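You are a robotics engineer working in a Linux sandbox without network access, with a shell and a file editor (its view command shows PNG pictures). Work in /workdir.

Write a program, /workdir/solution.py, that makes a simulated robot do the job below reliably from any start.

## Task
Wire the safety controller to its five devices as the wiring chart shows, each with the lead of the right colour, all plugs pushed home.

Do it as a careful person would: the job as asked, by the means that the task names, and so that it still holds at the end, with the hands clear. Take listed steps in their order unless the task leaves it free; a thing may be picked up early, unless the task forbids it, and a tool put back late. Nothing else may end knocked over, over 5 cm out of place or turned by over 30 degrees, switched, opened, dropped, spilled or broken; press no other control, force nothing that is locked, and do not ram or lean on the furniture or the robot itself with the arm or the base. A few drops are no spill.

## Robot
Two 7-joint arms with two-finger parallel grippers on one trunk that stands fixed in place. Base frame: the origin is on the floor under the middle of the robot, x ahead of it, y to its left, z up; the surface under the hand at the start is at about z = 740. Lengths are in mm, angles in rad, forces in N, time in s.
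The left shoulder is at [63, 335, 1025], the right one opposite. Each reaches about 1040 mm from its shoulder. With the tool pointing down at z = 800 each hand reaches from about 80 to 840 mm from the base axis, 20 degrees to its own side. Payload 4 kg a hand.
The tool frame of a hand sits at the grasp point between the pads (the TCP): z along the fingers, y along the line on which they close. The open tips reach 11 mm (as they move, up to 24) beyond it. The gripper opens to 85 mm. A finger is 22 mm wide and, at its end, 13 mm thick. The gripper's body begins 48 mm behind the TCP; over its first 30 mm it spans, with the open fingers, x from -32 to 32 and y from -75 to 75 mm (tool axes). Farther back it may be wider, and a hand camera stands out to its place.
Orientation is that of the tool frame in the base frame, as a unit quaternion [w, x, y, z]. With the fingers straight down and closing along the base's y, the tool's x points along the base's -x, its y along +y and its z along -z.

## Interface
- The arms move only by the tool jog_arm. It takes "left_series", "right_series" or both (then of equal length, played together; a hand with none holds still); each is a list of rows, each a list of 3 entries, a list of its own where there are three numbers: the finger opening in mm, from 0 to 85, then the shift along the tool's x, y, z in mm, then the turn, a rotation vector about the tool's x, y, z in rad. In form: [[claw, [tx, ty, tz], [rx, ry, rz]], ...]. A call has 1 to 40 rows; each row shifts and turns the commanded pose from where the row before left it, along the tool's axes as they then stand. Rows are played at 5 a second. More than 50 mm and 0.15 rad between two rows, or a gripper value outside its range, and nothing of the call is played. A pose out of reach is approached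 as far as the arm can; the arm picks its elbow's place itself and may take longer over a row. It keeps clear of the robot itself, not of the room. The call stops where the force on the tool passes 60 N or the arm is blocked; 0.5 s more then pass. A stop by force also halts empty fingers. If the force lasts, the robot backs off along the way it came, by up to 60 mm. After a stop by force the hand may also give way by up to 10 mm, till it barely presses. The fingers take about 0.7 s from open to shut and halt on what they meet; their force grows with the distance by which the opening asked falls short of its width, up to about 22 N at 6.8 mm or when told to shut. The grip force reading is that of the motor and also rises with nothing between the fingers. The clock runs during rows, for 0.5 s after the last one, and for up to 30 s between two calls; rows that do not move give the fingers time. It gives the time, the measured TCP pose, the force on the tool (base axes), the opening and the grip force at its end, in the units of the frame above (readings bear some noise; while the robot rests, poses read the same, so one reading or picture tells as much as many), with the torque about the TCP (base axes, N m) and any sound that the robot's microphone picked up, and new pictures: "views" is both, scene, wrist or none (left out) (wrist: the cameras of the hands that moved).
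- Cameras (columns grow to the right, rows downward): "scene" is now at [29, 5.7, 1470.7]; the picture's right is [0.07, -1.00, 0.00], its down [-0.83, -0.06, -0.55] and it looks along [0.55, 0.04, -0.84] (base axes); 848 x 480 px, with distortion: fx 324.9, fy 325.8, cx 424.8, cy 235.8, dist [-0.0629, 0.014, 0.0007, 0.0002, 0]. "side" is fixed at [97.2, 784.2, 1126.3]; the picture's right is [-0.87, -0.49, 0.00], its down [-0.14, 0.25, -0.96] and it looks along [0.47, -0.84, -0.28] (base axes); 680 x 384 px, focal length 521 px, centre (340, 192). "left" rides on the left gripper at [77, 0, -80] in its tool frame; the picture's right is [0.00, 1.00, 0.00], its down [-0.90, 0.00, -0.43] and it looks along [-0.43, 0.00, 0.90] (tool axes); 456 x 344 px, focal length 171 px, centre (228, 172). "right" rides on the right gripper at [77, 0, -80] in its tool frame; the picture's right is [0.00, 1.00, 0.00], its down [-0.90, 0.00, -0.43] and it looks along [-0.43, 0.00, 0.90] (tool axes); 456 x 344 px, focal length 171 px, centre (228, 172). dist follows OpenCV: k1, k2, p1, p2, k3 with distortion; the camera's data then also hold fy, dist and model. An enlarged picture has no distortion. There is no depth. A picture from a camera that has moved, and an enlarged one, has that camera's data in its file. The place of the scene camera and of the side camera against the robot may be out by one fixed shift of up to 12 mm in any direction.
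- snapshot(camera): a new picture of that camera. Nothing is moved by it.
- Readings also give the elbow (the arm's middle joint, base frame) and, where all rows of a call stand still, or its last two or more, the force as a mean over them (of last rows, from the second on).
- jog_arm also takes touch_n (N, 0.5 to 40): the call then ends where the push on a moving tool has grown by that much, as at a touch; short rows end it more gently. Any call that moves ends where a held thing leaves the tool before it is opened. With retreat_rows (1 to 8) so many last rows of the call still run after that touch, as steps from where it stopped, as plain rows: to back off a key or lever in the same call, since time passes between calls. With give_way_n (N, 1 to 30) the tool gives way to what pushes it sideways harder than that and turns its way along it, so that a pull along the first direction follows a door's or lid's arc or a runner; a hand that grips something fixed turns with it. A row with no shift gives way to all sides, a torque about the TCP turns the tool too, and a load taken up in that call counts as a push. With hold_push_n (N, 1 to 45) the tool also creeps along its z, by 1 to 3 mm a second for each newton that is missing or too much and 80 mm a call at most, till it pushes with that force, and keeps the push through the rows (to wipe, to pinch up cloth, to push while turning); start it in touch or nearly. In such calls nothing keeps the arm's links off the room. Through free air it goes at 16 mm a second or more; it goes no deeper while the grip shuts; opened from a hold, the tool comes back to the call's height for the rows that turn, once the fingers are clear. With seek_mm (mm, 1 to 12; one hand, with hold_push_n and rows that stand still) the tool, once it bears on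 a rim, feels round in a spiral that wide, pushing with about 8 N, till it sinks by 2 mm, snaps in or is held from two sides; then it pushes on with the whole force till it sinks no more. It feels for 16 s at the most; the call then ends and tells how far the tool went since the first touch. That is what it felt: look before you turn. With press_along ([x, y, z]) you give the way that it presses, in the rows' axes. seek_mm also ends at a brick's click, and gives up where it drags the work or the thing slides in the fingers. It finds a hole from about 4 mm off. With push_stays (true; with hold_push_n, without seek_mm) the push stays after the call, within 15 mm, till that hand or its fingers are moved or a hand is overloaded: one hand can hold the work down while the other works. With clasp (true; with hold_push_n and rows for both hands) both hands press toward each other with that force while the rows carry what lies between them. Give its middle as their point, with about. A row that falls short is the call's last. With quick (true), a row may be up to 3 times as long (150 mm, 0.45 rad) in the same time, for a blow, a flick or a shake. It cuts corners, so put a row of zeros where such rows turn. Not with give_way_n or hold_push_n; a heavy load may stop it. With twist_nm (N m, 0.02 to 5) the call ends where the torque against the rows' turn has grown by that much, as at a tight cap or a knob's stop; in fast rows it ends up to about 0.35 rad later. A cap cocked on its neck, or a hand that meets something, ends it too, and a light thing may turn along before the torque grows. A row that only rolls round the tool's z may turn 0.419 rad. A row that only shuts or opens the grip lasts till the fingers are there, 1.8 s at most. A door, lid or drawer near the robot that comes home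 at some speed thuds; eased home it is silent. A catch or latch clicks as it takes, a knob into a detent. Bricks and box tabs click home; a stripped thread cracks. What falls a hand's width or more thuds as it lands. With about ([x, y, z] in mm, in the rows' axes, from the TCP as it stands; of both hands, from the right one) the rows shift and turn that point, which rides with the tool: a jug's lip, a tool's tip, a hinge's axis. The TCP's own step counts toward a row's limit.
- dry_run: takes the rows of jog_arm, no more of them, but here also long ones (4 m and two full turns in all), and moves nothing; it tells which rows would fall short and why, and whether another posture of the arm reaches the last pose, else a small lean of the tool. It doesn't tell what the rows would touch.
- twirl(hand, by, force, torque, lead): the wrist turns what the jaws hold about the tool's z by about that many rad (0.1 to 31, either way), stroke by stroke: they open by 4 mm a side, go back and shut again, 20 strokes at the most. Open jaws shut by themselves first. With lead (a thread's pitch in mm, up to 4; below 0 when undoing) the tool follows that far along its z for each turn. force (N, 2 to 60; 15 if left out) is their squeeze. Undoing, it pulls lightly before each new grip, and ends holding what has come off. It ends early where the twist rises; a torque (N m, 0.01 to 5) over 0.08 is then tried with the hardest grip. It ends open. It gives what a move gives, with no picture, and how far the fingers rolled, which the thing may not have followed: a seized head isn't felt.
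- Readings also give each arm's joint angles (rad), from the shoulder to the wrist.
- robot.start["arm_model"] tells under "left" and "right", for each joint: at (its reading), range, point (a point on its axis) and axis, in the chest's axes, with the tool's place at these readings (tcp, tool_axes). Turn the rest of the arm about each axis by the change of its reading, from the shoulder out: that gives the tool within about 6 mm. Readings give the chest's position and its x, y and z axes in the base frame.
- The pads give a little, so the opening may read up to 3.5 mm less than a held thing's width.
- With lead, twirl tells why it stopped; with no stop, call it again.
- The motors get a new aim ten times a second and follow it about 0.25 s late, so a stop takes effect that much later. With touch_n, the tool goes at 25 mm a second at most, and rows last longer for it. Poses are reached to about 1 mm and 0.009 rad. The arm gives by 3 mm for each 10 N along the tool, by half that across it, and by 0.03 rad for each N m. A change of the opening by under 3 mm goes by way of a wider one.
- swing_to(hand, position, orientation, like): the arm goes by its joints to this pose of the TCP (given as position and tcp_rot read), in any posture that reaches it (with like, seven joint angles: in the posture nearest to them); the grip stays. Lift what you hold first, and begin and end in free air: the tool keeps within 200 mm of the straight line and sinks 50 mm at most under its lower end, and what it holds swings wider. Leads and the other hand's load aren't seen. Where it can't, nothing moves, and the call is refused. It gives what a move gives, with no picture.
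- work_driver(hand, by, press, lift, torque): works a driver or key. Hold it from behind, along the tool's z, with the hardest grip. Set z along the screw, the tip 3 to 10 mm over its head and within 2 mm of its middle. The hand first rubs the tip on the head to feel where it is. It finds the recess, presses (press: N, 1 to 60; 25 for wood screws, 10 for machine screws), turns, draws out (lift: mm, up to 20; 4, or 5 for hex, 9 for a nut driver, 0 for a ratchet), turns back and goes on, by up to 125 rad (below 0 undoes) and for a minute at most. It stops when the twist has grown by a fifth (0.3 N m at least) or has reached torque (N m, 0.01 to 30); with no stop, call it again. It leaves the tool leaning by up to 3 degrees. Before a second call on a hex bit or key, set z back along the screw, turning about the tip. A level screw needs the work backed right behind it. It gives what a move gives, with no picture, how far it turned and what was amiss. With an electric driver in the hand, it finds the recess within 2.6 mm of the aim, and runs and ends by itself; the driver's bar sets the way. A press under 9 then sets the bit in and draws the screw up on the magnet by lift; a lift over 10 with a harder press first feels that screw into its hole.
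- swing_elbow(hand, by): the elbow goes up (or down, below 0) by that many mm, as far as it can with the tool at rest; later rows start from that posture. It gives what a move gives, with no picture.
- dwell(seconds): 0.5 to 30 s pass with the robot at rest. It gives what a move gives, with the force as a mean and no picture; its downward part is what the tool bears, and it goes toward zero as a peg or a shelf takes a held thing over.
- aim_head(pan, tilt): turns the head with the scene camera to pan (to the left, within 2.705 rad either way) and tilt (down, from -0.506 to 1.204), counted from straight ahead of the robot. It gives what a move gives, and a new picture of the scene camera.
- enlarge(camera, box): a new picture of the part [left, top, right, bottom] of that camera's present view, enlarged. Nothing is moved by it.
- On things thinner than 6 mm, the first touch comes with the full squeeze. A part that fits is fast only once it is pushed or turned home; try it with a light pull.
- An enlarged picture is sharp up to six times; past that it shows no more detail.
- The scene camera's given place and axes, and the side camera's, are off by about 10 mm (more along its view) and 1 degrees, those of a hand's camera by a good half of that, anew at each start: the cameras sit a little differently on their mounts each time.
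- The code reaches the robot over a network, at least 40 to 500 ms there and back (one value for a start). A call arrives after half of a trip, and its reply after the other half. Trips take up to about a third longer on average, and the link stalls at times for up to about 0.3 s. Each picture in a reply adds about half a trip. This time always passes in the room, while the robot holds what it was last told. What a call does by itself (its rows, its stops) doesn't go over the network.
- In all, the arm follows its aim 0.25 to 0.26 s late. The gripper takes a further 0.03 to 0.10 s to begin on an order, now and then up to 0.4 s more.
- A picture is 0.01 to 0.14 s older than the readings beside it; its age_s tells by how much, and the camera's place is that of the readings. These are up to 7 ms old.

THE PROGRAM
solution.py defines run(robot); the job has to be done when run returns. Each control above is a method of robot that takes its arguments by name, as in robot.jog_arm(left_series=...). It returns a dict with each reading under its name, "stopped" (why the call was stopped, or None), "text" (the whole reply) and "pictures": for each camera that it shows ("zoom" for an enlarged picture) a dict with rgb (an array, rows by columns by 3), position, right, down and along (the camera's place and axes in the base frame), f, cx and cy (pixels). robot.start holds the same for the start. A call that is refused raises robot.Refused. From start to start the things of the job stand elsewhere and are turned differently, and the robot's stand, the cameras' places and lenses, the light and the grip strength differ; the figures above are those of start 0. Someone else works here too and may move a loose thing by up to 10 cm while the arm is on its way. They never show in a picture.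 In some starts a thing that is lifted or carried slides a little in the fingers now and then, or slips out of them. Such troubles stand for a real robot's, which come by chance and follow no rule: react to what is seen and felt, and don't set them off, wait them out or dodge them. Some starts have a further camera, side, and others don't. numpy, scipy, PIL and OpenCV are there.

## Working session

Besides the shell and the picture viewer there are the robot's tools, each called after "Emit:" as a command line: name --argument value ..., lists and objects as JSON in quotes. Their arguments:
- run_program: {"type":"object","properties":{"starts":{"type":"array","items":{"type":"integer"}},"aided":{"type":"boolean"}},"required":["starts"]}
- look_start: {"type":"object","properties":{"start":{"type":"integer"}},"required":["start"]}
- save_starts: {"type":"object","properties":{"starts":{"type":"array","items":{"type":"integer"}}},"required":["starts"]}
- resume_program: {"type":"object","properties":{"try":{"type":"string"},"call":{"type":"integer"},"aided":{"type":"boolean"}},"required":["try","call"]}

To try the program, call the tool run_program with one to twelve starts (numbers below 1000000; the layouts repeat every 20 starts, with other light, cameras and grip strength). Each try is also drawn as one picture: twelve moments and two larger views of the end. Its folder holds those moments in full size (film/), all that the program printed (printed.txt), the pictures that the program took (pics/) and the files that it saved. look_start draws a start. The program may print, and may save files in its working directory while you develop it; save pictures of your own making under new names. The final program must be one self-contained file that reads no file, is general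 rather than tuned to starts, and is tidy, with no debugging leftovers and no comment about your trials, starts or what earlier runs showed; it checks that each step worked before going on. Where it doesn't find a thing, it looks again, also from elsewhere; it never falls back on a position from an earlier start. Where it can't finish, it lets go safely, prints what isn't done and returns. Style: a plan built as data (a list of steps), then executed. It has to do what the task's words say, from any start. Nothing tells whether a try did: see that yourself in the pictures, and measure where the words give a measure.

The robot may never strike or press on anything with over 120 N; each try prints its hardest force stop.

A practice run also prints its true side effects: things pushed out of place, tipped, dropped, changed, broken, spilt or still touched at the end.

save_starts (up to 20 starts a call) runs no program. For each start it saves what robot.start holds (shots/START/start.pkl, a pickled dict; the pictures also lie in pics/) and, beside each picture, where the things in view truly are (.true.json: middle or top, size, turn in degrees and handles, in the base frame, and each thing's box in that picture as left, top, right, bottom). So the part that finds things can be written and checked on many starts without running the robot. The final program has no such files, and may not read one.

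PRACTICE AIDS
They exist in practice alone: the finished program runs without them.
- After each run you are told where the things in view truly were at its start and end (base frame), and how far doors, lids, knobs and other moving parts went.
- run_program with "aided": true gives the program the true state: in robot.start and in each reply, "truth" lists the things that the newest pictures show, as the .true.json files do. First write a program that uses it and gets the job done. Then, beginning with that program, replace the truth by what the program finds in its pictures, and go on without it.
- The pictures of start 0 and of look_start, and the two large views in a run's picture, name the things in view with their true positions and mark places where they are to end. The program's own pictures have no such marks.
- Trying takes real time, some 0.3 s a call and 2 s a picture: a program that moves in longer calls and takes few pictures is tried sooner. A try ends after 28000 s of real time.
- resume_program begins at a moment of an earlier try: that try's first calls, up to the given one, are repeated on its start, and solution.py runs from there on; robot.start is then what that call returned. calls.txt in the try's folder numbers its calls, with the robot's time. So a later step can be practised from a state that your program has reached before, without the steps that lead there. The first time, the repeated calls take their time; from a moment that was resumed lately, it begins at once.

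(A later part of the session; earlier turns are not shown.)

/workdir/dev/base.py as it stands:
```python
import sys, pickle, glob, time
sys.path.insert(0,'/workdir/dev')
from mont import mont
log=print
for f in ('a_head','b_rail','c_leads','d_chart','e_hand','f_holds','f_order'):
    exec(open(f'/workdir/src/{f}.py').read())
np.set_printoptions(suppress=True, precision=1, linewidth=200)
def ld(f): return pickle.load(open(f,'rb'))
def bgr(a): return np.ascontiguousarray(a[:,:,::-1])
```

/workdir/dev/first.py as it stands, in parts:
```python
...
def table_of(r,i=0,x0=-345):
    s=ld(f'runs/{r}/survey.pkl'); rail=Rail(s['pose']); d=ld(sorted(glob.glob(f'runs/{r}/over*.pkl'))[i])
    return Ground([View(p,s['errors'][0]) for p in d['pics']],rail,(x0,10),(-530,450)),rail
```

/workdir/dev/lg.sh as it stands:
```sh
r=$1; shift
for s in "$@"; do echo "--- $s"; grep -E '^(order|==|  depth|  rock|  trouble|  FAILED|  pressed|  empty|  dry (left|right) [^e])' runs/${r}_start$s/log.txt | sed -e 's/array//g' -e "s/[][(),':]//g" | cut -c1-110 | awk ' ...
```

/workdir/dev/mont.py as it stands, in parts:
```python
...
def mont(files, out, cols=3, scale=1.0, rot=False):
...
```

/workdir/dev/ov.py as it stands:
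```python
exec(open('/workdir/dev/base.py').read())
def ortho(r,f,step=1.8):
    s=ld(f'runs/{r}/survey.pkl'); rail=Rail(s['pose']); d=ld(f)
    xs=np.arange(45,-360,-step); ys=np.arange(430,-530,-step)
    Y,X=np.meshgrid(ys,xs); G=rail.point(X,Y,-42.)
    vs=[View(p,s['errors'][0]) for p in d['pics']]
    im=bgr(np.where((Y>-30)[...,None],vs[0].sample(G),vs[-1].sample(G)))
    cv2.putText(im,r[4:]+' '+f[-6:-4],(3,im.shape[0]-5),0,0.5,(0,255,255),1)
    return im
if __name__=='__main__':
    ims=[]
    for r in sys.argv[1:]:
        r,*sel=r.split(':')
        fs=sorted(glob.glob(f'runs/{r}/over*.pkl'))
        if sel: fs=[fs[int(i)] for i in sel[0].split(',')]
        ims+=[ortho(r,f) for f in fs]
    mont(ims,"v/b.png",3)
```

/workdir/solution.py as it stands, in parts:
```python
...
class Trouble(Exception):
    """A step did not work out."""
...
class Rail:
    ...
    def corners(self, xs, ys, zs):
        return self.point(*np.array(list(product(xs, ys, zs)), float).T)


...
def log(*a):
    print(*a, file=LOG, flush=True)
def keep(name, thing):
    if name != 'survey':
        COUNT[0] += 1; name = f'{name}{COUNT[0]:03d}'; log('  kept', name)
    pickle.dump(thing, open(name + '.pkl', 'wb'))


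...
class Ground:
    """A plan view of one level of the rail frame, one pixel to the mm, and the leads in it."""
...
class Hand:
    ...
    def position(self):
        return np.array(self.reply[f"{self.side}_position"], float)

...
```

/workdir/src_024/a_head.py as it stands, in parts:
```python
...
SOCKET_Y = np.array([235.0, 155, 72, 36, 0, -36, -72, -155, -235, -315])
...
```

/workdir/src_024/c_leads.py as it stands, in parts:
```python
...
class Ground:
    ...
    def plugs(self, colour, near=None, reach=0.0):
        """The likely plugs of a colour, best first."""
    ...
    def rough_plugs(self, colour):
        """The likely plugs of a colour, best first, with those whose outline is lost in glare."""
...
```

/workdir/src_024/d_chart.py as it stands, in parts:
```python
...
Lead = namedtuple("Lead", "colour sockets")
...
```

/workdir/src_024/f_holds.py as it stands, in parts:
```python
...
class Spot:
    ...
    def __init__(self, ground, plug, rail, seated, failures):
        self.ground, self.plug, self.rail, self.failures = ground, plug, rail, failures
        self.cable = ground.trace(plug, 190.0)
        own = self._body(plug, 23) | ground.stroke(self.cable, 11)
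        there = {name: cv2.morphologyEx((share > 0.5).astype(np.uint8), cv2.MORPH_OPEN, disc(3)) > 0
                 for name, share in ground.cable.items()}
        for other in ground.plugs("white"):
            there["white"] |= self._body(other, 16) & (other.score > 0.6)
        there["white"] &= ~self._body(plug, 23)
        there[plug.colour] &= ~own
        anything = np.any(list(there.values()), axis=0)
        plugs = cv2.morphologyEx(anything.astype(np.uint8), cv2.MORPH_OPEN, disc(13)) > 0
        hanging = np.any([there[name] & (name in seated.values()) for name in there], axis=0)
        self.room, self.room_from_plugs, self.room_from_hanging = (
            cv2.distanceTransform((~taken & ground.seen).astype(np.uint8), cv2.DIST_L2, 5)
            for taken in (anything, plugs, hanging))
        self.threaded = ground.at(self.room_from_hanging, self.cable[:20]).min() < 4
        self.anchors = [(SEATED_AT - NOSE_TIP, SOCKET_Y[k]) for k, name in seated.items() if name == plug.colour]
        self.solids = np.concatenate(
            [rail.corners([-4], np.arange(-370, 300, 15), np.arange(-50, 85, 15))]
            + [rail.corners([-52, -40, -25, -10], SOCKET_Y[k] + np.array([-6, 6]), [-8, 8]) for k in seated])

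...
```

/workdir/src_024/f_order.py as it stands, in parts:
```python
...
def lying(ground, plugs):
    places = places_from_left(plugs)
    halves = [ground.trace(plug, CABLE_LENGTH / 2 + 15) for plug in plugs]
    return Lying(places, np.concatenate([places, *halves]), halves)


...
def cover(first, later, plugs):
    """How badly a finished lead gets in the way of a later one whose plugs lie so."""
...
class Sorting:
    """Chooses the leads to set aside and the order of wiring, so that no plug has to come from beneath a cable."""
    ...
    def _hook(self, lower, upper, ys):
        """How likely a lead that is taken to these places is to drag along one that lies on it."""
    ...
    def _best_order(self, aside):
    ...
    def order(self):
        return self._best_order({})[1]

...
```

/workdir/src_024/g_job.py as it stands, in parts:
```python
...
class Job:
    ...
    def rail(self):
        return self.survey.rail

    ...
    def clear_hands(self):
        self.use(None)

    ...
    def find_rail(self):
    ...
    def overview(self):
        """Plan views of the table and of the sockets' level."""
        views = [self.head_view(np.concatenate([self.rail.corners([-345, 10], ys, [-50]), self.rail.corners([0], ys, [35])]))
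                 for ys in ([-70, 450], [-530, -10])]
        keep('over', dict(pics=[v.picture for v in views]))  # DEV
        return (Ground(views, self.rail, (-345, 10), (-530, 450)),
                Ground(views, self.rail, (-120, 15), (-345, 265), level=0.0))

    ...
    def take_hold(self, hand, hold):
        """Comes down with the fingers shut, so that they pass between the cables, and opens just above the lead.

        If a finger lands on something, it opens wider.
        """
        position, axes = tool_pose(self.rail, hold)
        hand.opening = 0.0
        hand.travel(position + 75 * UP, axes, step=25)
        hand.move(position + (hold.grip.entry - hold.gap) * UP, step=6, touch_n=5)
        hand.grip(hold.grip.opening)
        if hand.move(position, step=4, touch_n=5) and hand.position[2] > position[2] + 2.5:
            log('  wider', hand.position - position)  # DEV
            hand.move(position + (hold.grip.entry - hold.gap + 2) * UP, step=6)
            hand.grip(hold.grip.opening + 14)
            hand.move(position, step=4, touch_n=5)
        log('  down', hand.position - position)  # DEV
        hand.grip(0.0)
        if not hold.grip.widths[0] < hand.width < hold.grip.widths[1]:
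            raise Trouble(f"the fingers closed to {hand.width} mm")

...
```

```bash
cd /workdir; bash dev/lg.sh 024 86 100 89 81 95 85
```

```text
--- 86
 |order aside {white -395}
== white None -169. -164. 0.11 Carry r 0.1 plug 1.5 h160 
== white None -137. -147. 0.89 Carry r 0.8 plug 1.5 h160 |order b7 b5 r2 r1 y0 y3 g4 g8 w6 w9
== blue 7 -117. 62. -0.25 Carry r 0.0 plug 1.5 h120 +
== blue 5 -88. 141. 0.69 Carry r 0.2 plug 6.5 h160 +
== red 2 -79. 179. 1.24 Shift l 3.5 cable43 0.5 -30. -20. 0.00
== red 2 -110. 160. 1.25 Shift l 6.0 cable42 0.5 0. -70. 0.00
== red 2 -112. 91. 1.32 Carry l 0.2 plug 1.5 h120 +
== red 1 -140. 158. 1.03 Carry l 0.0 plug 1.5 h160 +
== yellow 0 -49. 10. 0.04 Shift l 11.8 cable43 0.5 -20. -10. -0.04
== yellow 0 -69. -2. -0.01 Carry l 0.1 plug 1.5 h90 via309 +
== yellow 3 -58. -80. -0.62 Shift l 9.9 cable42 0.5 -20. 30. 0.00
== yellow 3 -55. -103. -1.09 Shift r 17.8 cable92 0.5 -40. 40. 0.00
== yellow 3 -74. -71. -1.18 Shift r 12.2 cable52 0.5 -60. 20. 0.59
== yellow 3 -92. -73. -1.23 Shift r 16.2 cable42 0.5 -50. 40. 0.62
== yellow 3 -97. -65. -1.21 Carry r 0.1 plug 1.5 h90 +
== green 4 -126. -376. -0.41 Shift r 22.9 cable188 0.5 10. 0. 0.00
== green 4 -120. -377. -0.38 Carry r 24.0 plug 6.5 h120 +
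== green 8 -168. -283. -1.52 Carry r 0.4 plug 1.5 h160 +
== white 6 -116. -107. -2.45 Shift r 40.4 plug 1.5 -20. -20. 0.00
== white 6 -133. -125. -2.38 Shift r 29.8 cable62 0.5 -40. 40. 2.00 | trouble the fingers closed to 0.1 mm
== white 6 -121. -136. -1.91 Shift l 34.6 cable82 0.5 0. 10. 0.00 | trouble the fingers closed to 0.1 mm
== white 6 -139. -128. -2.37 Shift r 38.1 cable61 0.5 0. 40. 1.19 | trouble the lead caught on something
== white 6 -105. -130. -1.76 Shift r 39.4 cable42 0.5 -70. 0. 0.88 | trouble the lead caught on something
== white 6 -108. -141. -1.71 Carry r 1.0 plug 6.5 h120 +
== white 9 -20. -211. -0.89 Shift r 9.2 cable92 0.5 -80. 60. 0.00
== white 9 -76. -157. -0.41 Carry r 0.0 plug 6.5 h90 + |order 

  gaps {0:0.5 1:0.0 2:0.5 3:0.0 4:1.5 5:1.0 6:1.0 7:0.0 8:-0.5 9:-1.5}
 10 heard: snap' 
--- 100
 |order aside {white -395}
== white None -165. -174. 0.44 Carry r 0.1 plug 1.5 h160 
== white None -189. -138. 1.18 Shift l 2.9 plug 1.5 0. -20. -0.59
== white None -191. -160. 0.80 Carry r 0.4 plug 1.5 h160 |order b7 b5 r2 r1 y0 y3 g4 g8 w6 w9
== blue 7 -119. 54. -0.19 Carry l 0.0 plug 1.5 h120 +
== blue 5 -96. 111. 0.94 Carry l 0.0 plug 1.5 h160 +
== red 2 -69. 168. 0.61 Carry l 0.0 plug 1.5 h120 +
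== red 1 -103. 219. 0.59 Carry l 0.0 plug 1.5 h160 +
== yellow 0 -98. 10. 0.04 Carry l 0.0 plug 1.5 h120 via309 +
== yellow 3 -111. -4. -1.10 Carry r 0.5 plug 1.5 h90 +
== green 4 -117. -270. -0.61 Carry l 0.1 plug 1.5 h120 +
== green 8 -137. -326. -1.03 Carry r 0.0 plug 6.5 h160 +
== white 6 -149. -392. -1.51 Carry r 0.4 plug 6.5 h120 | depth 26.9 -5.4 -0.7 False | rock -0.0 27. -5.3 -0.7 False | rock -0.1 24.8 -5.4 0.5 False | rock -0.1 22.8 -5.4 2.5 False | rock 0.2 27. -4.9 -1.3 False | rock 0.1 25.6 -4.
== white 6 -81. -302. -1.35 Shift l 7.1 cable42 0.5 -30. 20. 0.00
== white 6 -128. -287. -1.55 Carry r 0.5 plug 6.5 h90 +
== white 9 -161. -320. -2.13 Shift r 4.5 cable51 0.5 0. 10. 1.07
== white 9 -103. -304. -1.37 Carry r 0.2 plug 1.5 h160 + |order 

  gaps {0:0.5 1:1.0 2:0.0 3:0.5 4:2.0 5:1.0 6:0.0 7:0.5 8:-1.0 9:0.0}
 10 heard: snap' 
--- 89
 |order aside {white -418}
== white None -145. -185. 0.13 Carry r 0.1 plug 1.5 h160 
== white None -176. -211. 1.11 Shift l 2.9 plug 1.5 -20. 0. -0.55
== white None -192. -214. 0.82 Carry r 0.4 plug 1.5 h160 |order b7 b5 r2 r1 y0 y3 g4 g8 w6 w9
== blue 7 -86. 60. -0.10 Carry r 0.0 plug 1.5 h120 +
== blue 5 -78. 115. 0.90 Carry l 0.0 plug 1.5 h160 +
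== red 2 -96. 170. 0.11 Carry l 0.0 plug 1.5 h120 +
== red 1 -99. 229. 0.59 Carry l 0.0 plug 1.5 h160 +
== yellow 0 -75. 3. 0.39 Carry l 0.0 plug 1.5 h120 via309 +
== yellow 3 -61. -18. -0.97 Shift l 4.5 cable52 0.5 -60. 30. 0.00
== yellow 3 -119. 13. -0.90 Carry r 0.0 plug 1.5 h90 +
== green 4 -106. -267. 0.29 Carry r 0.0 plug 1.5 h120 +
== green 8 -94. -296. -1.14 Carry r 0.1 plug 1.5 h160 +
== white 6 -115. -418. -0.00 Carry r 0.1 plug 1.5 h120 +
== white 9 -128. -374. -1.23 Carry r 0.1 plug 1.5 h160 + |order 

  gaps {0:0.0 1:0.0 2:0.5 3:0.5 4:2.0 5:0.5 6:0.0 7:-0.5 8:0.0 9:1.0}
 10 heard: snap' 
--- 81
 |order aside {white -395}
== white None -108. -182. 0.09 Carry r 0.1 plug 1.5 h160 
== white None -137. -180. 0.94 Carry r 0.8 plug 1.5 h160 |order b7 b5 r2 r1 y0 y3 g4 g8 w6 w9
== blue 7 -155. 51. 0.20 Carry r 0.0 plug 1.5 h120 +
== blue 5 -69. 106. 0.60 Carry l 0.0 plug 1.5 h160 +
== red 2 -115. 156. 1.30 Carry l 0.1 plug 1.5 h120 +
== red 1 -152. 184. 1.29 Carry l 0.1 plug 1.5 h160 +
== yellow 0 -89. -16. -0.27 Carry l 17.4 plug 6.5 h90 via309 30. 20. 0.00 +
== yellow 3 -126. -121. -0.84 Carry r 0.0 plug 6.5 h90 +
== green 4 -133. -237. 0.30 Carry r 0.0 plug 1.5 h120 +
== green 8 -109. -291. -1.12 Carry r 0.1 plug 1.5 h160 +
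== white 6 -115. -395. -0.00 Carry r 0.0 plug 1.5 h120 +
== white 9 -124. -372. -1.26 Carry r 0.1 plug 1.5 h160 + |order 

  gaps {0:0.0 1:0.5 2:0.0 3:1.0 4:1.5 5:0.0 6:-1.5 7:-0.5 8:-1.0 9:0.0}
 10 heard: snap' 
--- 95
 |order aside {white -395}
== white None -164. -161. -0.20 Carry r 0.0 plug 1.5 h160 
== white None -169. -156. 1.07 Carry r 1.4 plug 1.5 h160 |order y0 y3 b7 b5 g4 g8 r2 r1 w6 w9
== yellow 0 -108. -8. -0.12 Carry l 0.0 plug 1.5 h120 +
== yellow 3 -107. -64. -1.05 Carry r 0.2 plug 1.5 h160 +
== blue 7 -116. 57. 0.65 Shift l 3.9 cable42 0.5 -20. -60. 0.00
== blue 7 -138. -2. 0.63 Carry l 0.1 plug 1.5 h120 +
== blue 5 -152. 107. 0.57 Carry l 1.3 plug 1.5 h90 10. 20. 0.00 +
== green 4 -190. -230. -0.19 Carry l 0.0 plug 1.5 h120 +
== green 8 -190. -296. -1.45 Carry r 0.3 plug 1.5 h160 | trouble the plug slipped out of the fingers
== green 8 -29. -192. -0.53 Shift l 14.9 cable62 0.5 -80. 30. 0.00
== green 8 -107. -159. -0.54 Carry r 0.0 plug 1.5 h160 +
== red 2 -77. 225. 0.08 Shift l 3.7 cable43 0.5 -40. 20. 0.00
== red 2 -115. 246. 0.14 Carry l 0.0 plug 1.5 h120 +
== red 1 -78. 283. 0.74 Shift l 3.5 cable43 0.5 -30. 20. 0.00
== red 1 -108. 302. 0.87 Carry l 0.0 plug 1.5 h160 +
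== white 6 -114. -396. -0.00 Carry r 0.0 plug 1.5 h120 +
== white 9 -131. -373. -1.27 Carry r 0.1 plug 1.5 h160 + |order 

  gaps {0:-0.5 1:0.0 2:0.5 3:1.5 4:2.0 5:0.5 6:-1.0 7:0.0 8:0.5 9:1.5}
 10 heard: snap' 1 heard: thud' 
--- 85
 |order aside {white -395}
== white None -55. -187. 0.03 Carry r 0.2 plug 1.5 h160 
== white None -98. -193. 0.93 Carry r 1.4 plug 1.5 h160 |order b7 b5 r2 r1 y0 y3 g4 g8 w6 w9
== blue 7 -120. 31. 0.34 Carry r 0.0 plug 1.5 h120 +
== blue 5 -159. 104. 0.91 Carry l 0.0 plug 1.5 h160 +
== red 2 -68. 187. -0.08 Carry l 0.0 plug 1.5 h120 +
== red 1 -61. 245. 0.52 Carry l 0.0 plug 1.5 h160 +
== yellow 0 -92. -18. 0.41 Carry l 1.1 plug 6.5 h90 via309 0. 10. 0.00 +
== yellow 3 -162. -87. -1.75 Carry r 6.6 plug 6.5 h90 | trouble the lead caught on something
== yellow 3 -161. -99. -1.69 Shift r 4.3 cable42 0.5 10. 10. 0.84
== yellow 3 -116. -76. -1.09 Carry r 0.0 plug 1.5 h90 +
== green 4 -194. -222. -0.08 Carry r 0.0 plug 1.5 h120 +
== green 8 -187. -294. -1.43 Carry r 0.3 plug 1.5 h160 +
== white 6 -115. -394. 0.02 Carry r 0.2 plug 1.5 h120 +
== white 9 -122. -374. -1.19 Carry r 0.1 plug 1.5 h160 + |order 

  gaps {0:0.0 1:0.0 2:0.0 3:0.5 4:1.0 5:0.0 6:-1.5 7:-0.5 8:-0.5 9:1.0}
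 10 heard: snap' 
```

View /workdir/runs/024_start86/film.png

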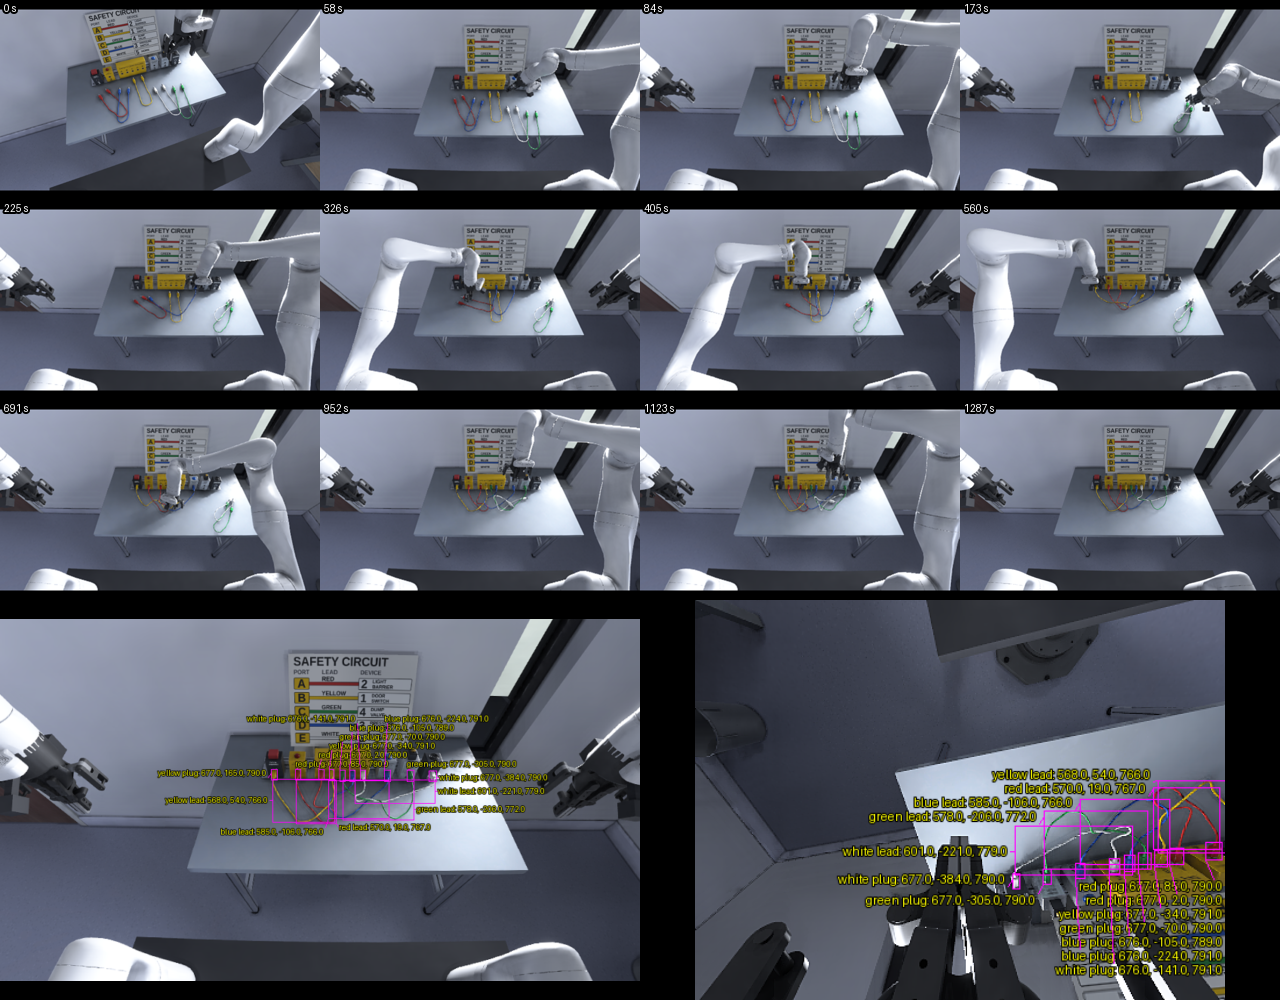

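```bash
cd /workdir && python dev/ov.py 024_start86:0,2,3,10,11,12 024_start100:0,2,3,11,12,13; grep -n -A32 "== white 6 \[-149" runs/024_start100/log.txt | cut -c1-190
```

```text
256:== white 6 [-149. -392.] -1.51 Carry r 0.4 plug 6.5 h120 
257-      right t 720.6 p [ 492.2 -252.9  846.7] F [0.9, -1.0, 0.1] w 0.0 None [] 
258-      right t 724.0 p [ 491.1 -251.   784.6] F [-0.6, -0.6, -0.2] w 0.0 None [] 5
259-      right t 726.2 p [ 491.1 -251.1  784.6] F [0.6, 0.5, -0.2] w 26.1 None [] 
260-      right t 727.8 p [ 492.  -251.4  779.1] F [0.6, 0.3, 0.6] w 26.1 stopped in row 3 (right hand): the force on the tool changed by as much as was asked; the commanded pose now lies on
261-  wider [0.3 0.4 7.1]
262-      right t 729.1 p [ 491.2 -251.8  786.3] F [0.2, 1.4, 0.2] w 26.1 None [] 
263-      right t 731.0 p [ 491.4 -251.6  786.4] F [0.0, -0.2, 0.7] w 40.0 None [] 
264-      right t 732.7 p [ 491.1 -252.8  778.7] F [0.4, -0.4, 0.1] w 40.0 stopped in row 4 (right hand): the force on the tool changed by as much as was asked; the commanded pose now lies o
265-  down [-0.6 -1.   6.7]
266-      right t 734.7 p [ 491.6 -252.6  779.8] F [-0.5, -0.1, 2.8] w 16.5 None [] 
267-      right t 753.3 p [597.3  57.7 852.1] F [0.2, 1.1, -1.1] w 16.5 None [] 4
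268-      right t 755.6 p [602.5  58.2 821.8] F [1.2, 0.8, 0.2] w 16.5 None [] 8
269-      right t 767.0 p [627.4  52.3 821.1] F [-2.2, -0.2, -0.8] w 15.9 stopped in row 2 (right hand): it sank and bears again, or is held from two sides; the commanded pose is now the mea
270-  depth [26.9 -5.4 -0.7] False
271-      right t 768.7 p [627.5  52.4 821.1] F [-24.0, -8.5, 4.3] w 15.9 None [] 
272-  rock -0.0 [27.  -5.3 -0.7] False
273-      right t 771.0 p [625.3  52.3 822.3] F [-21.0, -9.7, 4.4] w 15.9 None [] 
274-  rock -0.1 [24.8 -5.4  0.5] False
275-      right t 773.4 p [623.3  52.3 824.3] F [-21.2, -9.6, 3.6] w 15.9 None [] 
276-  rock -0.1 [22.8 -5.4  2.5] False
277-      right t 776.3 p [627.5  52.8 820.5] F [-25.0, -10.4, 5.2] w 15.9 None [] 
278-  rock 0.2 [27.  -4.9 -1.3] False
279-      right t 778.6 p [626.1  53.3 819.3] F [-23.7, -8.0, 5.1] w 15.9 None [] 
280-  rock 0.1 [25.6 -4.4 -2.5] False
281-      right t 780.5 p [625.4  52.3 820.4] F [-1.8, 0.0, -1.2] w 15.9 None [] 
282-      right t 782.4 p [604.3  53.4 820.4] F [0.2, 0.7, -0.6] w 15.9 None [] 
283-      right t 783.7 p [603.5  58.7 820.8] F [-0.5, 0.4, -0.2] w 15.9 None [] 
284-      right t 797.4 p [626.3  69.1 825.3] F [-6.2, -2.2, -2.0] w 15.9 None [] 
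285-  depth [25.7 11.4  3.5] False
286-      right t 799.0 p [626.8  69.2 825.6] F [-24.0, -9.3, 2.5] w 15.9 None [] 
287-  rock 0.0 [26.2 11.5  3.8] False
288-      right t 801.3 p [624.9  69.3 823.8] F [-22.4, -6.6, 2.5] w 15.9 None [] 
```

View /workdir/v/b.png

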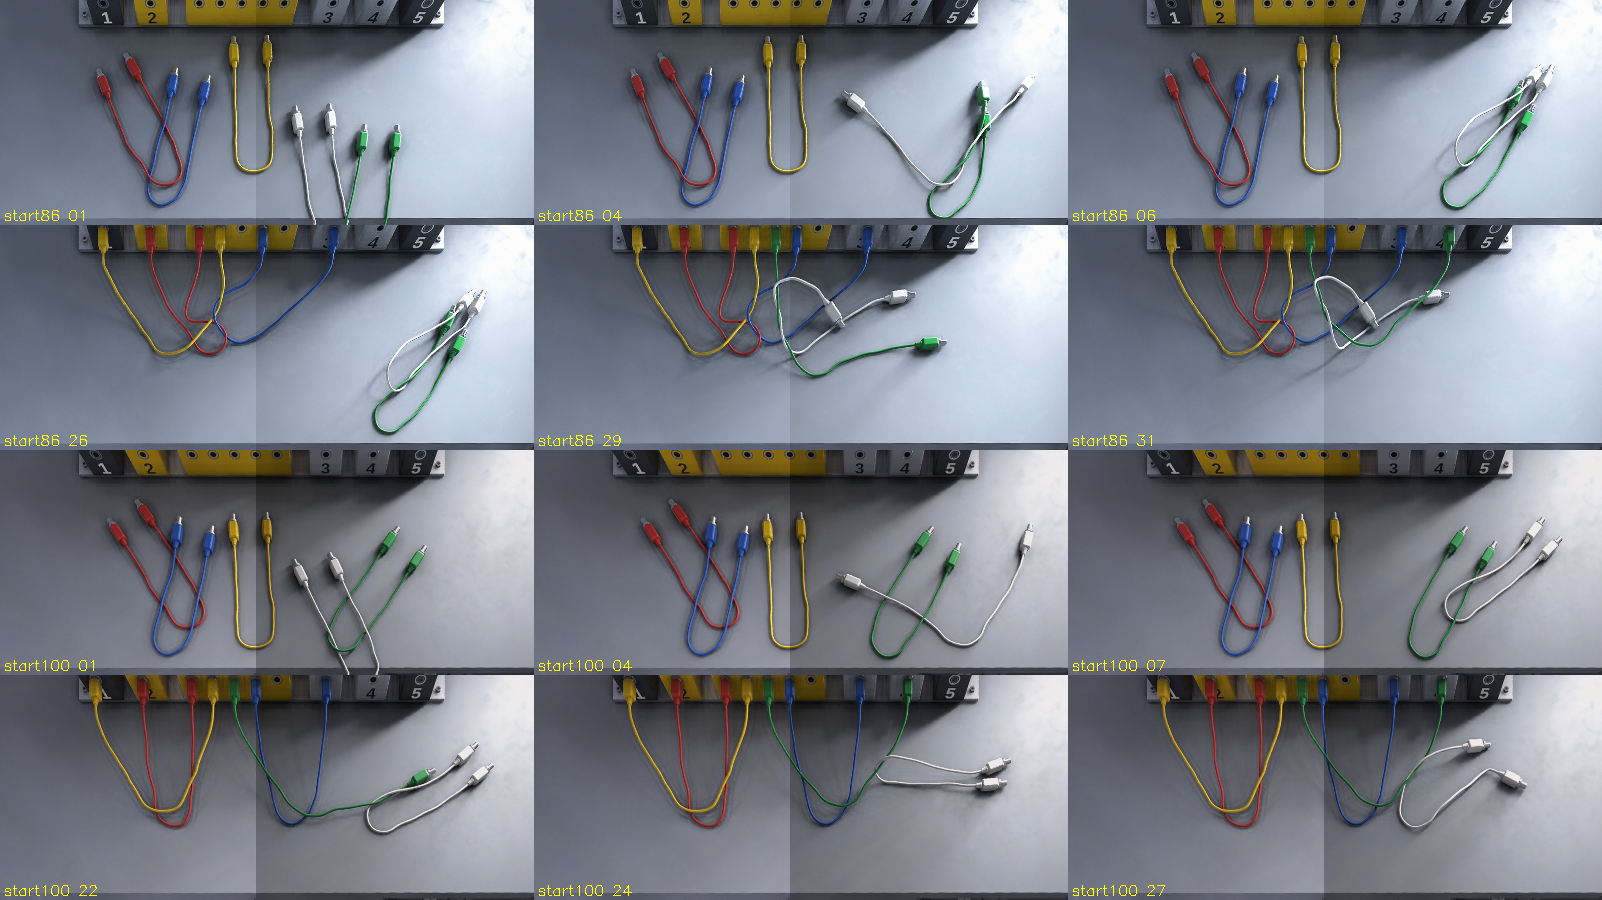

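```bash
cd /workdir && sed -n 250,256p runs/024_start100/log.txt | cut -c1-250; cat dev/first.py; cat dev/t16.py; cat > dev/t26.py <<'E'
exec(open('/workdir/dev/first.py').read())
ims=[]
for a in sys.argv[1:]:
    r,i=a.split(':'); g,rail=table_of(r,int(i))
    leads=[Lead(c,s) for c,s in dict(red=(2,1),yellow=(3,0),green=(4,8),blue=(5,7),white=(6,9)).items()]
    S=Sorting(leads,{l:lying(g,g.rough_plugs(l.colour)[:2]) for l in leads},g)
    print(a,{l.colour[0]:S.loose[l].plugs.round().tolist() for l in leads if l.colour in('white','green')})
    print('  beneath',{a.colour[0]+'<'+b.colour[0]:round(float(v),2) for (a,b),v in S.beneath.items() if v},[l.colour[0] for l in S.order()],round(S._best_order({})[0],2))
    W,G=leads[4],leads[2]
    print('  cover w>g %.2f g>w %.2f'%(cover(W,G,S.loose[G].plugs),cover(G,W,S.loose[W].plugs)),'hook g',S._hook(G,W,SOCKET_Y[[4,8]]),'hook w',S._hook(W,G,SOCKET_Y[[6,9]]))
    im=bgr(np.clip(g.rgb,0,255).astype(np.uint8)); m=cv2.cvtColor((g.cable['white']*255).astype(np.uint8),cv2.COLOR_GRAY2BGR)
    for l,c in((W,(255,0,255)),(G,(0,255,255))):
        for p in S.loose[l].line: cv2.circle(m,tuple((p-g.corner)[::-1].round().astype(int).tolist()),1,c,-1)
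    ims+=[cv2.resize(x[::-1,::-1][:,480:],None,fx=1.5,fy=1.5) for x in(im,m)]
mont(ims,'v/a.png',2)
E
grep -n "Lead *=" src/*.py; python dev/t26.py 024_start86:0 024_start86:4
```

```text
  look left [-105.6 -180.3] []
      left t 709.7 p [ 331.   457.9 1079.7] F [-0.4, -0.4, 0.1] w 0.1 None [] 
      right t 714.5 p [ 516.9 -265.2  955.8] F [0.4, -0.2, -0.3] w 0.0 None [] 
  kept near026
  look right [-146.5 -396. ] [(array([-149.5, -392. ]), np.float64(-1.51), np.float64(0.83)), (array([-115.1, -400.7]), np.float64(-1.2), np.float64(0.56))]
  dry right every row is in reach
== white 6 [-149. -392.] -1.51 Carry r 0.4 plug 6.5 h120 
exec(open('/workdir/dev/base.py').read())
RUNS='014_start40 015_start41 015_start42 014_start43 015_start44 014_start45 014_start46 015_start47 015_start48 015_start49 015_start50 015_start51 015_start52 015_start53 015_start54 015_start55 011_start36 011_start37 009_start18 011_start39'.split()
def table_of(r,i=0,x0=-345):
    s=ld(f'runs/{r}/survey.pkl'); rail=Rail(s['pose']); d=ld(sorted(glob.glob(f'runs/{r}/over*.pkl'))[i])
    return Ground([View(p,s['errors'][0]) for p in d['pics']],rail,(x0,10),(-530,450)),rail
exec(open('/workdir/dev/first.py').read())
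import os
LEADS=[Lead('red',(1,2)),Lead('yellow',(0,3)),Lead('green',(4,8)),Lead('blue',(5,7)),Lead('white',(6,9))]
if not os.path.exists('/tmp/first.pkl'):
    out=[]
    for r in RUNS:
        g,rail=table_of(r); out.append((g.__dict__,{l.colour:[tuple(p) for p in g.plugs(l.colour)[:2]] for l in LEADS}))
        for k in ('relief','rgb','share','coloured'): g.__dict__.pop(k)
        g.cable={k:v.astype(np.float16) for k,v in g.cable.items()}
    pickle.dump(out,open('/tmp/first.pkl','wb'))
for i,(d,pl) in enumerate(ld('/tmp/first.pkl')):
    g=Ground.__new__(Ground); g.__dict__.update(d); g.cable={k:v.astype(np.float32) for k,v in g.cable.items()}
    loose={l:lying(g,[Plug(*p) for p in pl[l.colour]]) for l in LEADS}
    t=time.process_time(); S=Sorting(LEADS,loose,g); a=S.aside(); c,o=S._best_order(a); c0,o0=S._best_order({})
    print(i,'over:',[u.colour[0]+'/'+l.colour[0]+'%.1f'%v for (l,u),v in S.beneath.items() if v],{k.colour[0]:int(v) for k,v in a.items()},''.join(l.colour[0] for l in o),'%.1f'%c,'| plain',''.join(l.colour[0] for l in o0),'%.1f'%c0,'%.1fs'%(time.process_time()-t))
src/d_chart.py:5:Lead = namedtuple("Lead", "colour sockets")
024_start86:0 {'g': [[-207.0, -220.0], [-209.0, -280.0]], 'w': [[-172.0, -105.0], [-179.0, -162.0]]}
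  beneath {'r<b': 1.0, 'b<r': 0.3} ['w', 'b', 'r', 'y', 'g'] 3.13
  cover w>g 1.27 g>w 1.60 hook g 0.0 hook w 0.0
024_start86:4 {'g': [[-127.0, -375.0], [-169.0, -393.0]], 'w': [[-152.0, -375.0], [-107.0, -430.0]]}
  beneath {'r<b': 1.0, 'g<w': 1.0, 'b<r': 0.29, 'w<g': 0.9} ['b', 'r', 'y', 'g', 'w'] 3.81
  cover w>g 0.49 g>w 0.00 hook g 2.5 hook w 2.243077236111895
```

View /workdir/v/a.png

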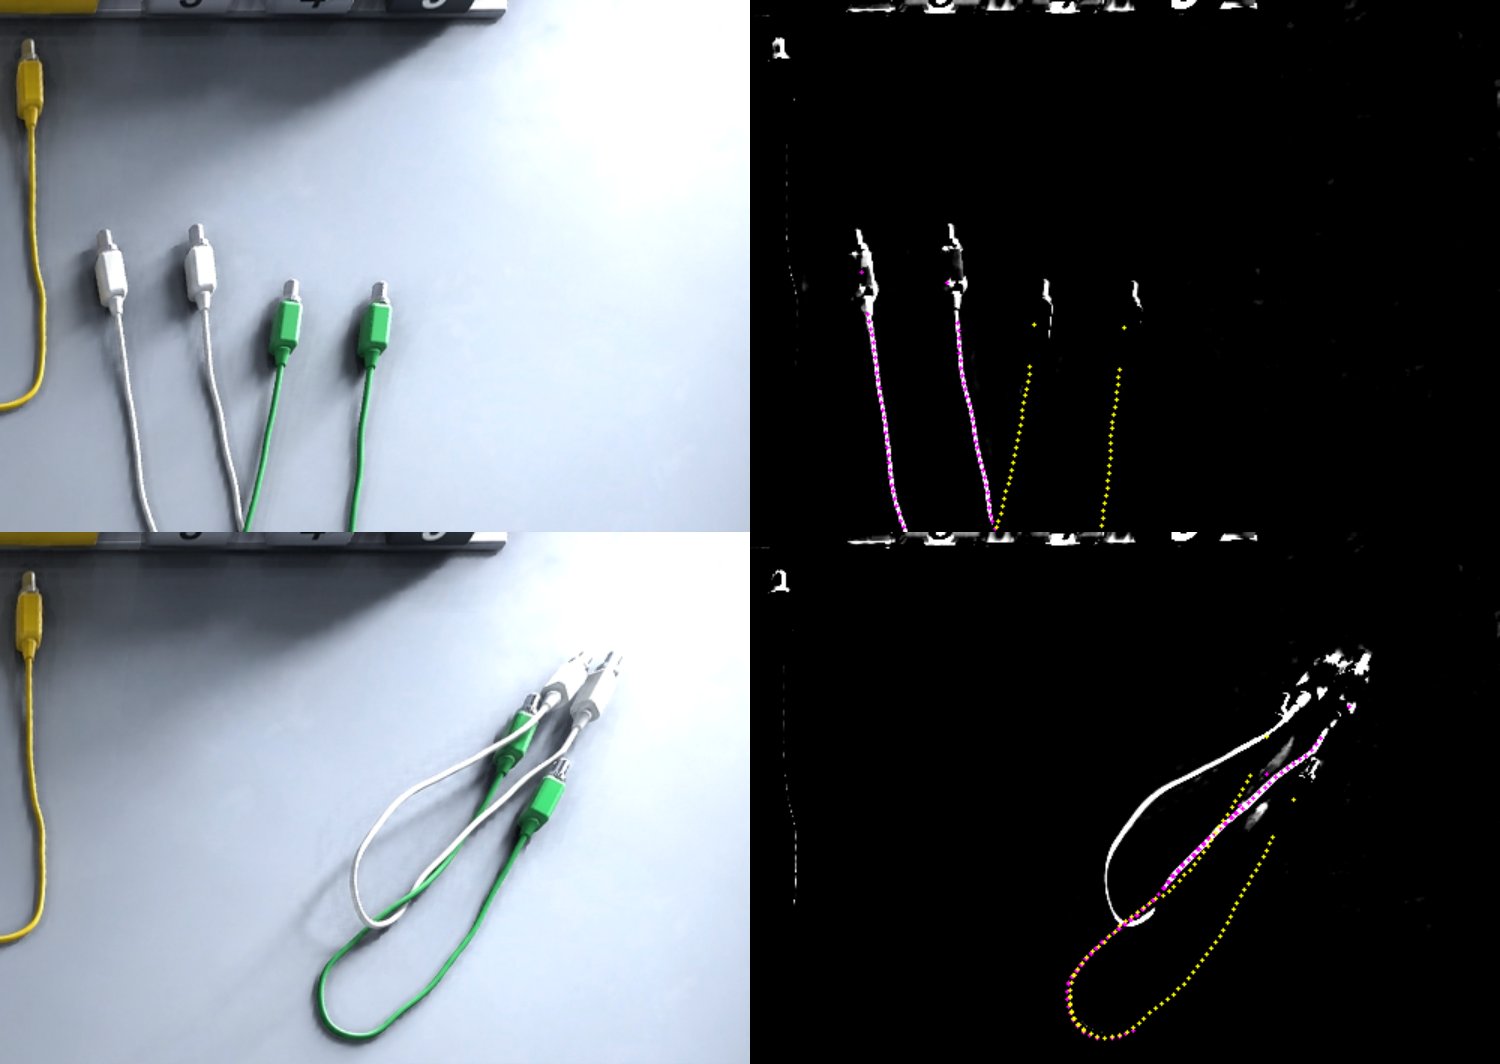

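```bash
cd /workdir && cat > dev/t27.py <<'E'
exec(open('/workdir/dev/first.py').read())
ims=[]
for a in sys.argv[1:]:
    r,i=a.split(':'); g,rail=table_of(r,int(i),-430)
    im=bgr(np.clip(g.rgb,0,255).astype(np.uint8)); m=np.zeros_like(im)
    for c,col in dict(white=(255,255,255),red=(0,0,255),green=(0,255,0),blue=(255,80,0),yellow=(0,255,255)).items():
        m=np.maximum(m,(g.cable[c][...,None]*col).astype(np.uint8))
    m[~g.seen]=(80,0,80)
    ims+=[x[::-1,::-1][200:,100:900] for x in(im,m)]
mont(ims,'v/a.png',2)
E
python dev/t27.py 024_start86:0 024_start100:0 024_start95:0 024_start85:0 022_start66:0
```

```text
(no output)
```

View /workdir/v/a.png

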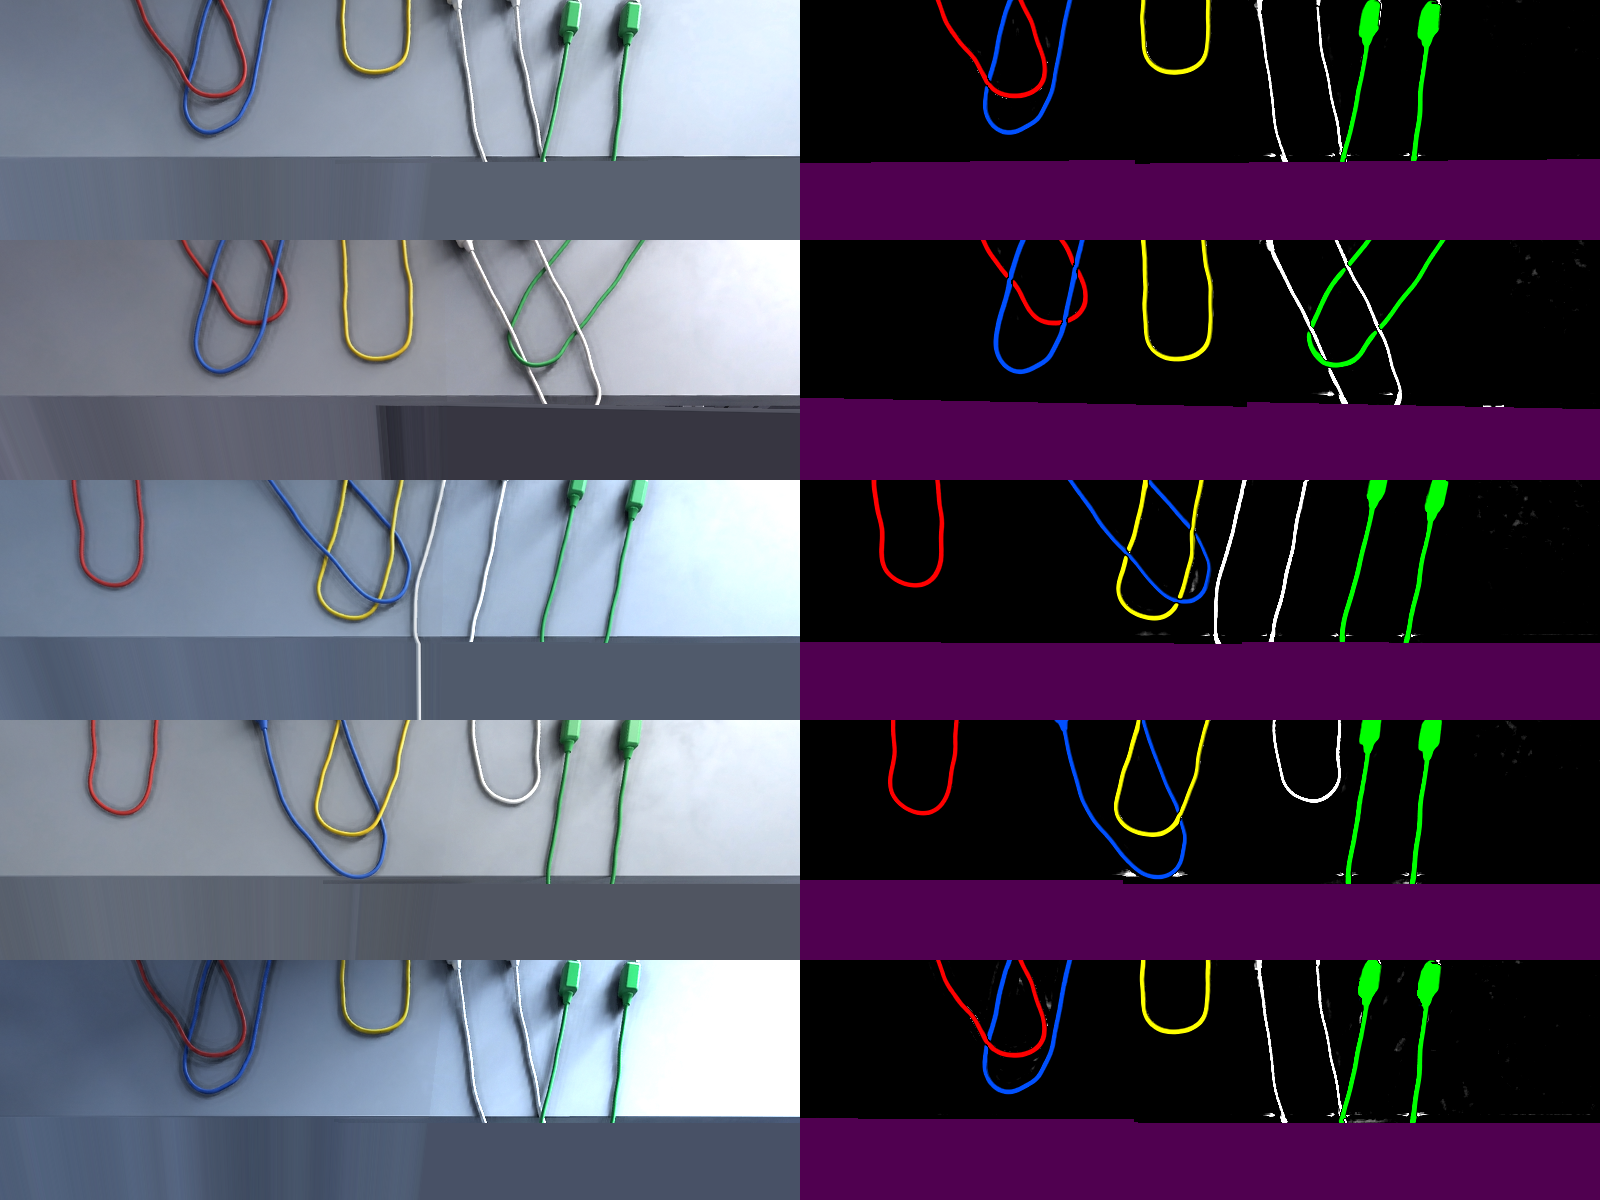

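```bash
cd /workdir && python - <<'E'
p='src/g_job.py'; s=open(p).read()
s=s.replace("self.rail.corners([-345, 10], ys, [-50])","self.rail.corners([-410, 10], ys, [-50])")
s=s.replace("Ground(views, self.rail, (-345, 10), (-530, 450))","Ground(views, self.rail, (-410, 10), (-530, 450))")
old='''        log('  down', hand.position - position)  # DEV
'''
new='''        log('  down', hand.position - position)  # DEV
        if hand.position[2] - position[2] + hold.gap > 10:
            raise Trouble("a finger landed on something")
'''
s=s.replace(old,new)
open(p,'w').write(s)
p='src/f_holds.py'; s=open(p).read()
s=s.replace("(other.score > 0.6)","(other.score > 0.5)")
open(p,'w').write(s)
E
cat > dev/exp5.py <<'E'


def run(robot):
    job = Job(robot)
    job.clear_hands()
    job.find_rail()
    keep('survey', dict(full=job.head_picture, shots=job.survey.shots, errors=job.survey.errors, pose=job.rail.pose))
    job.overview()
E
./build.sh; cat dev/exp5.py >> solution.py
```

```text
(no output)
```

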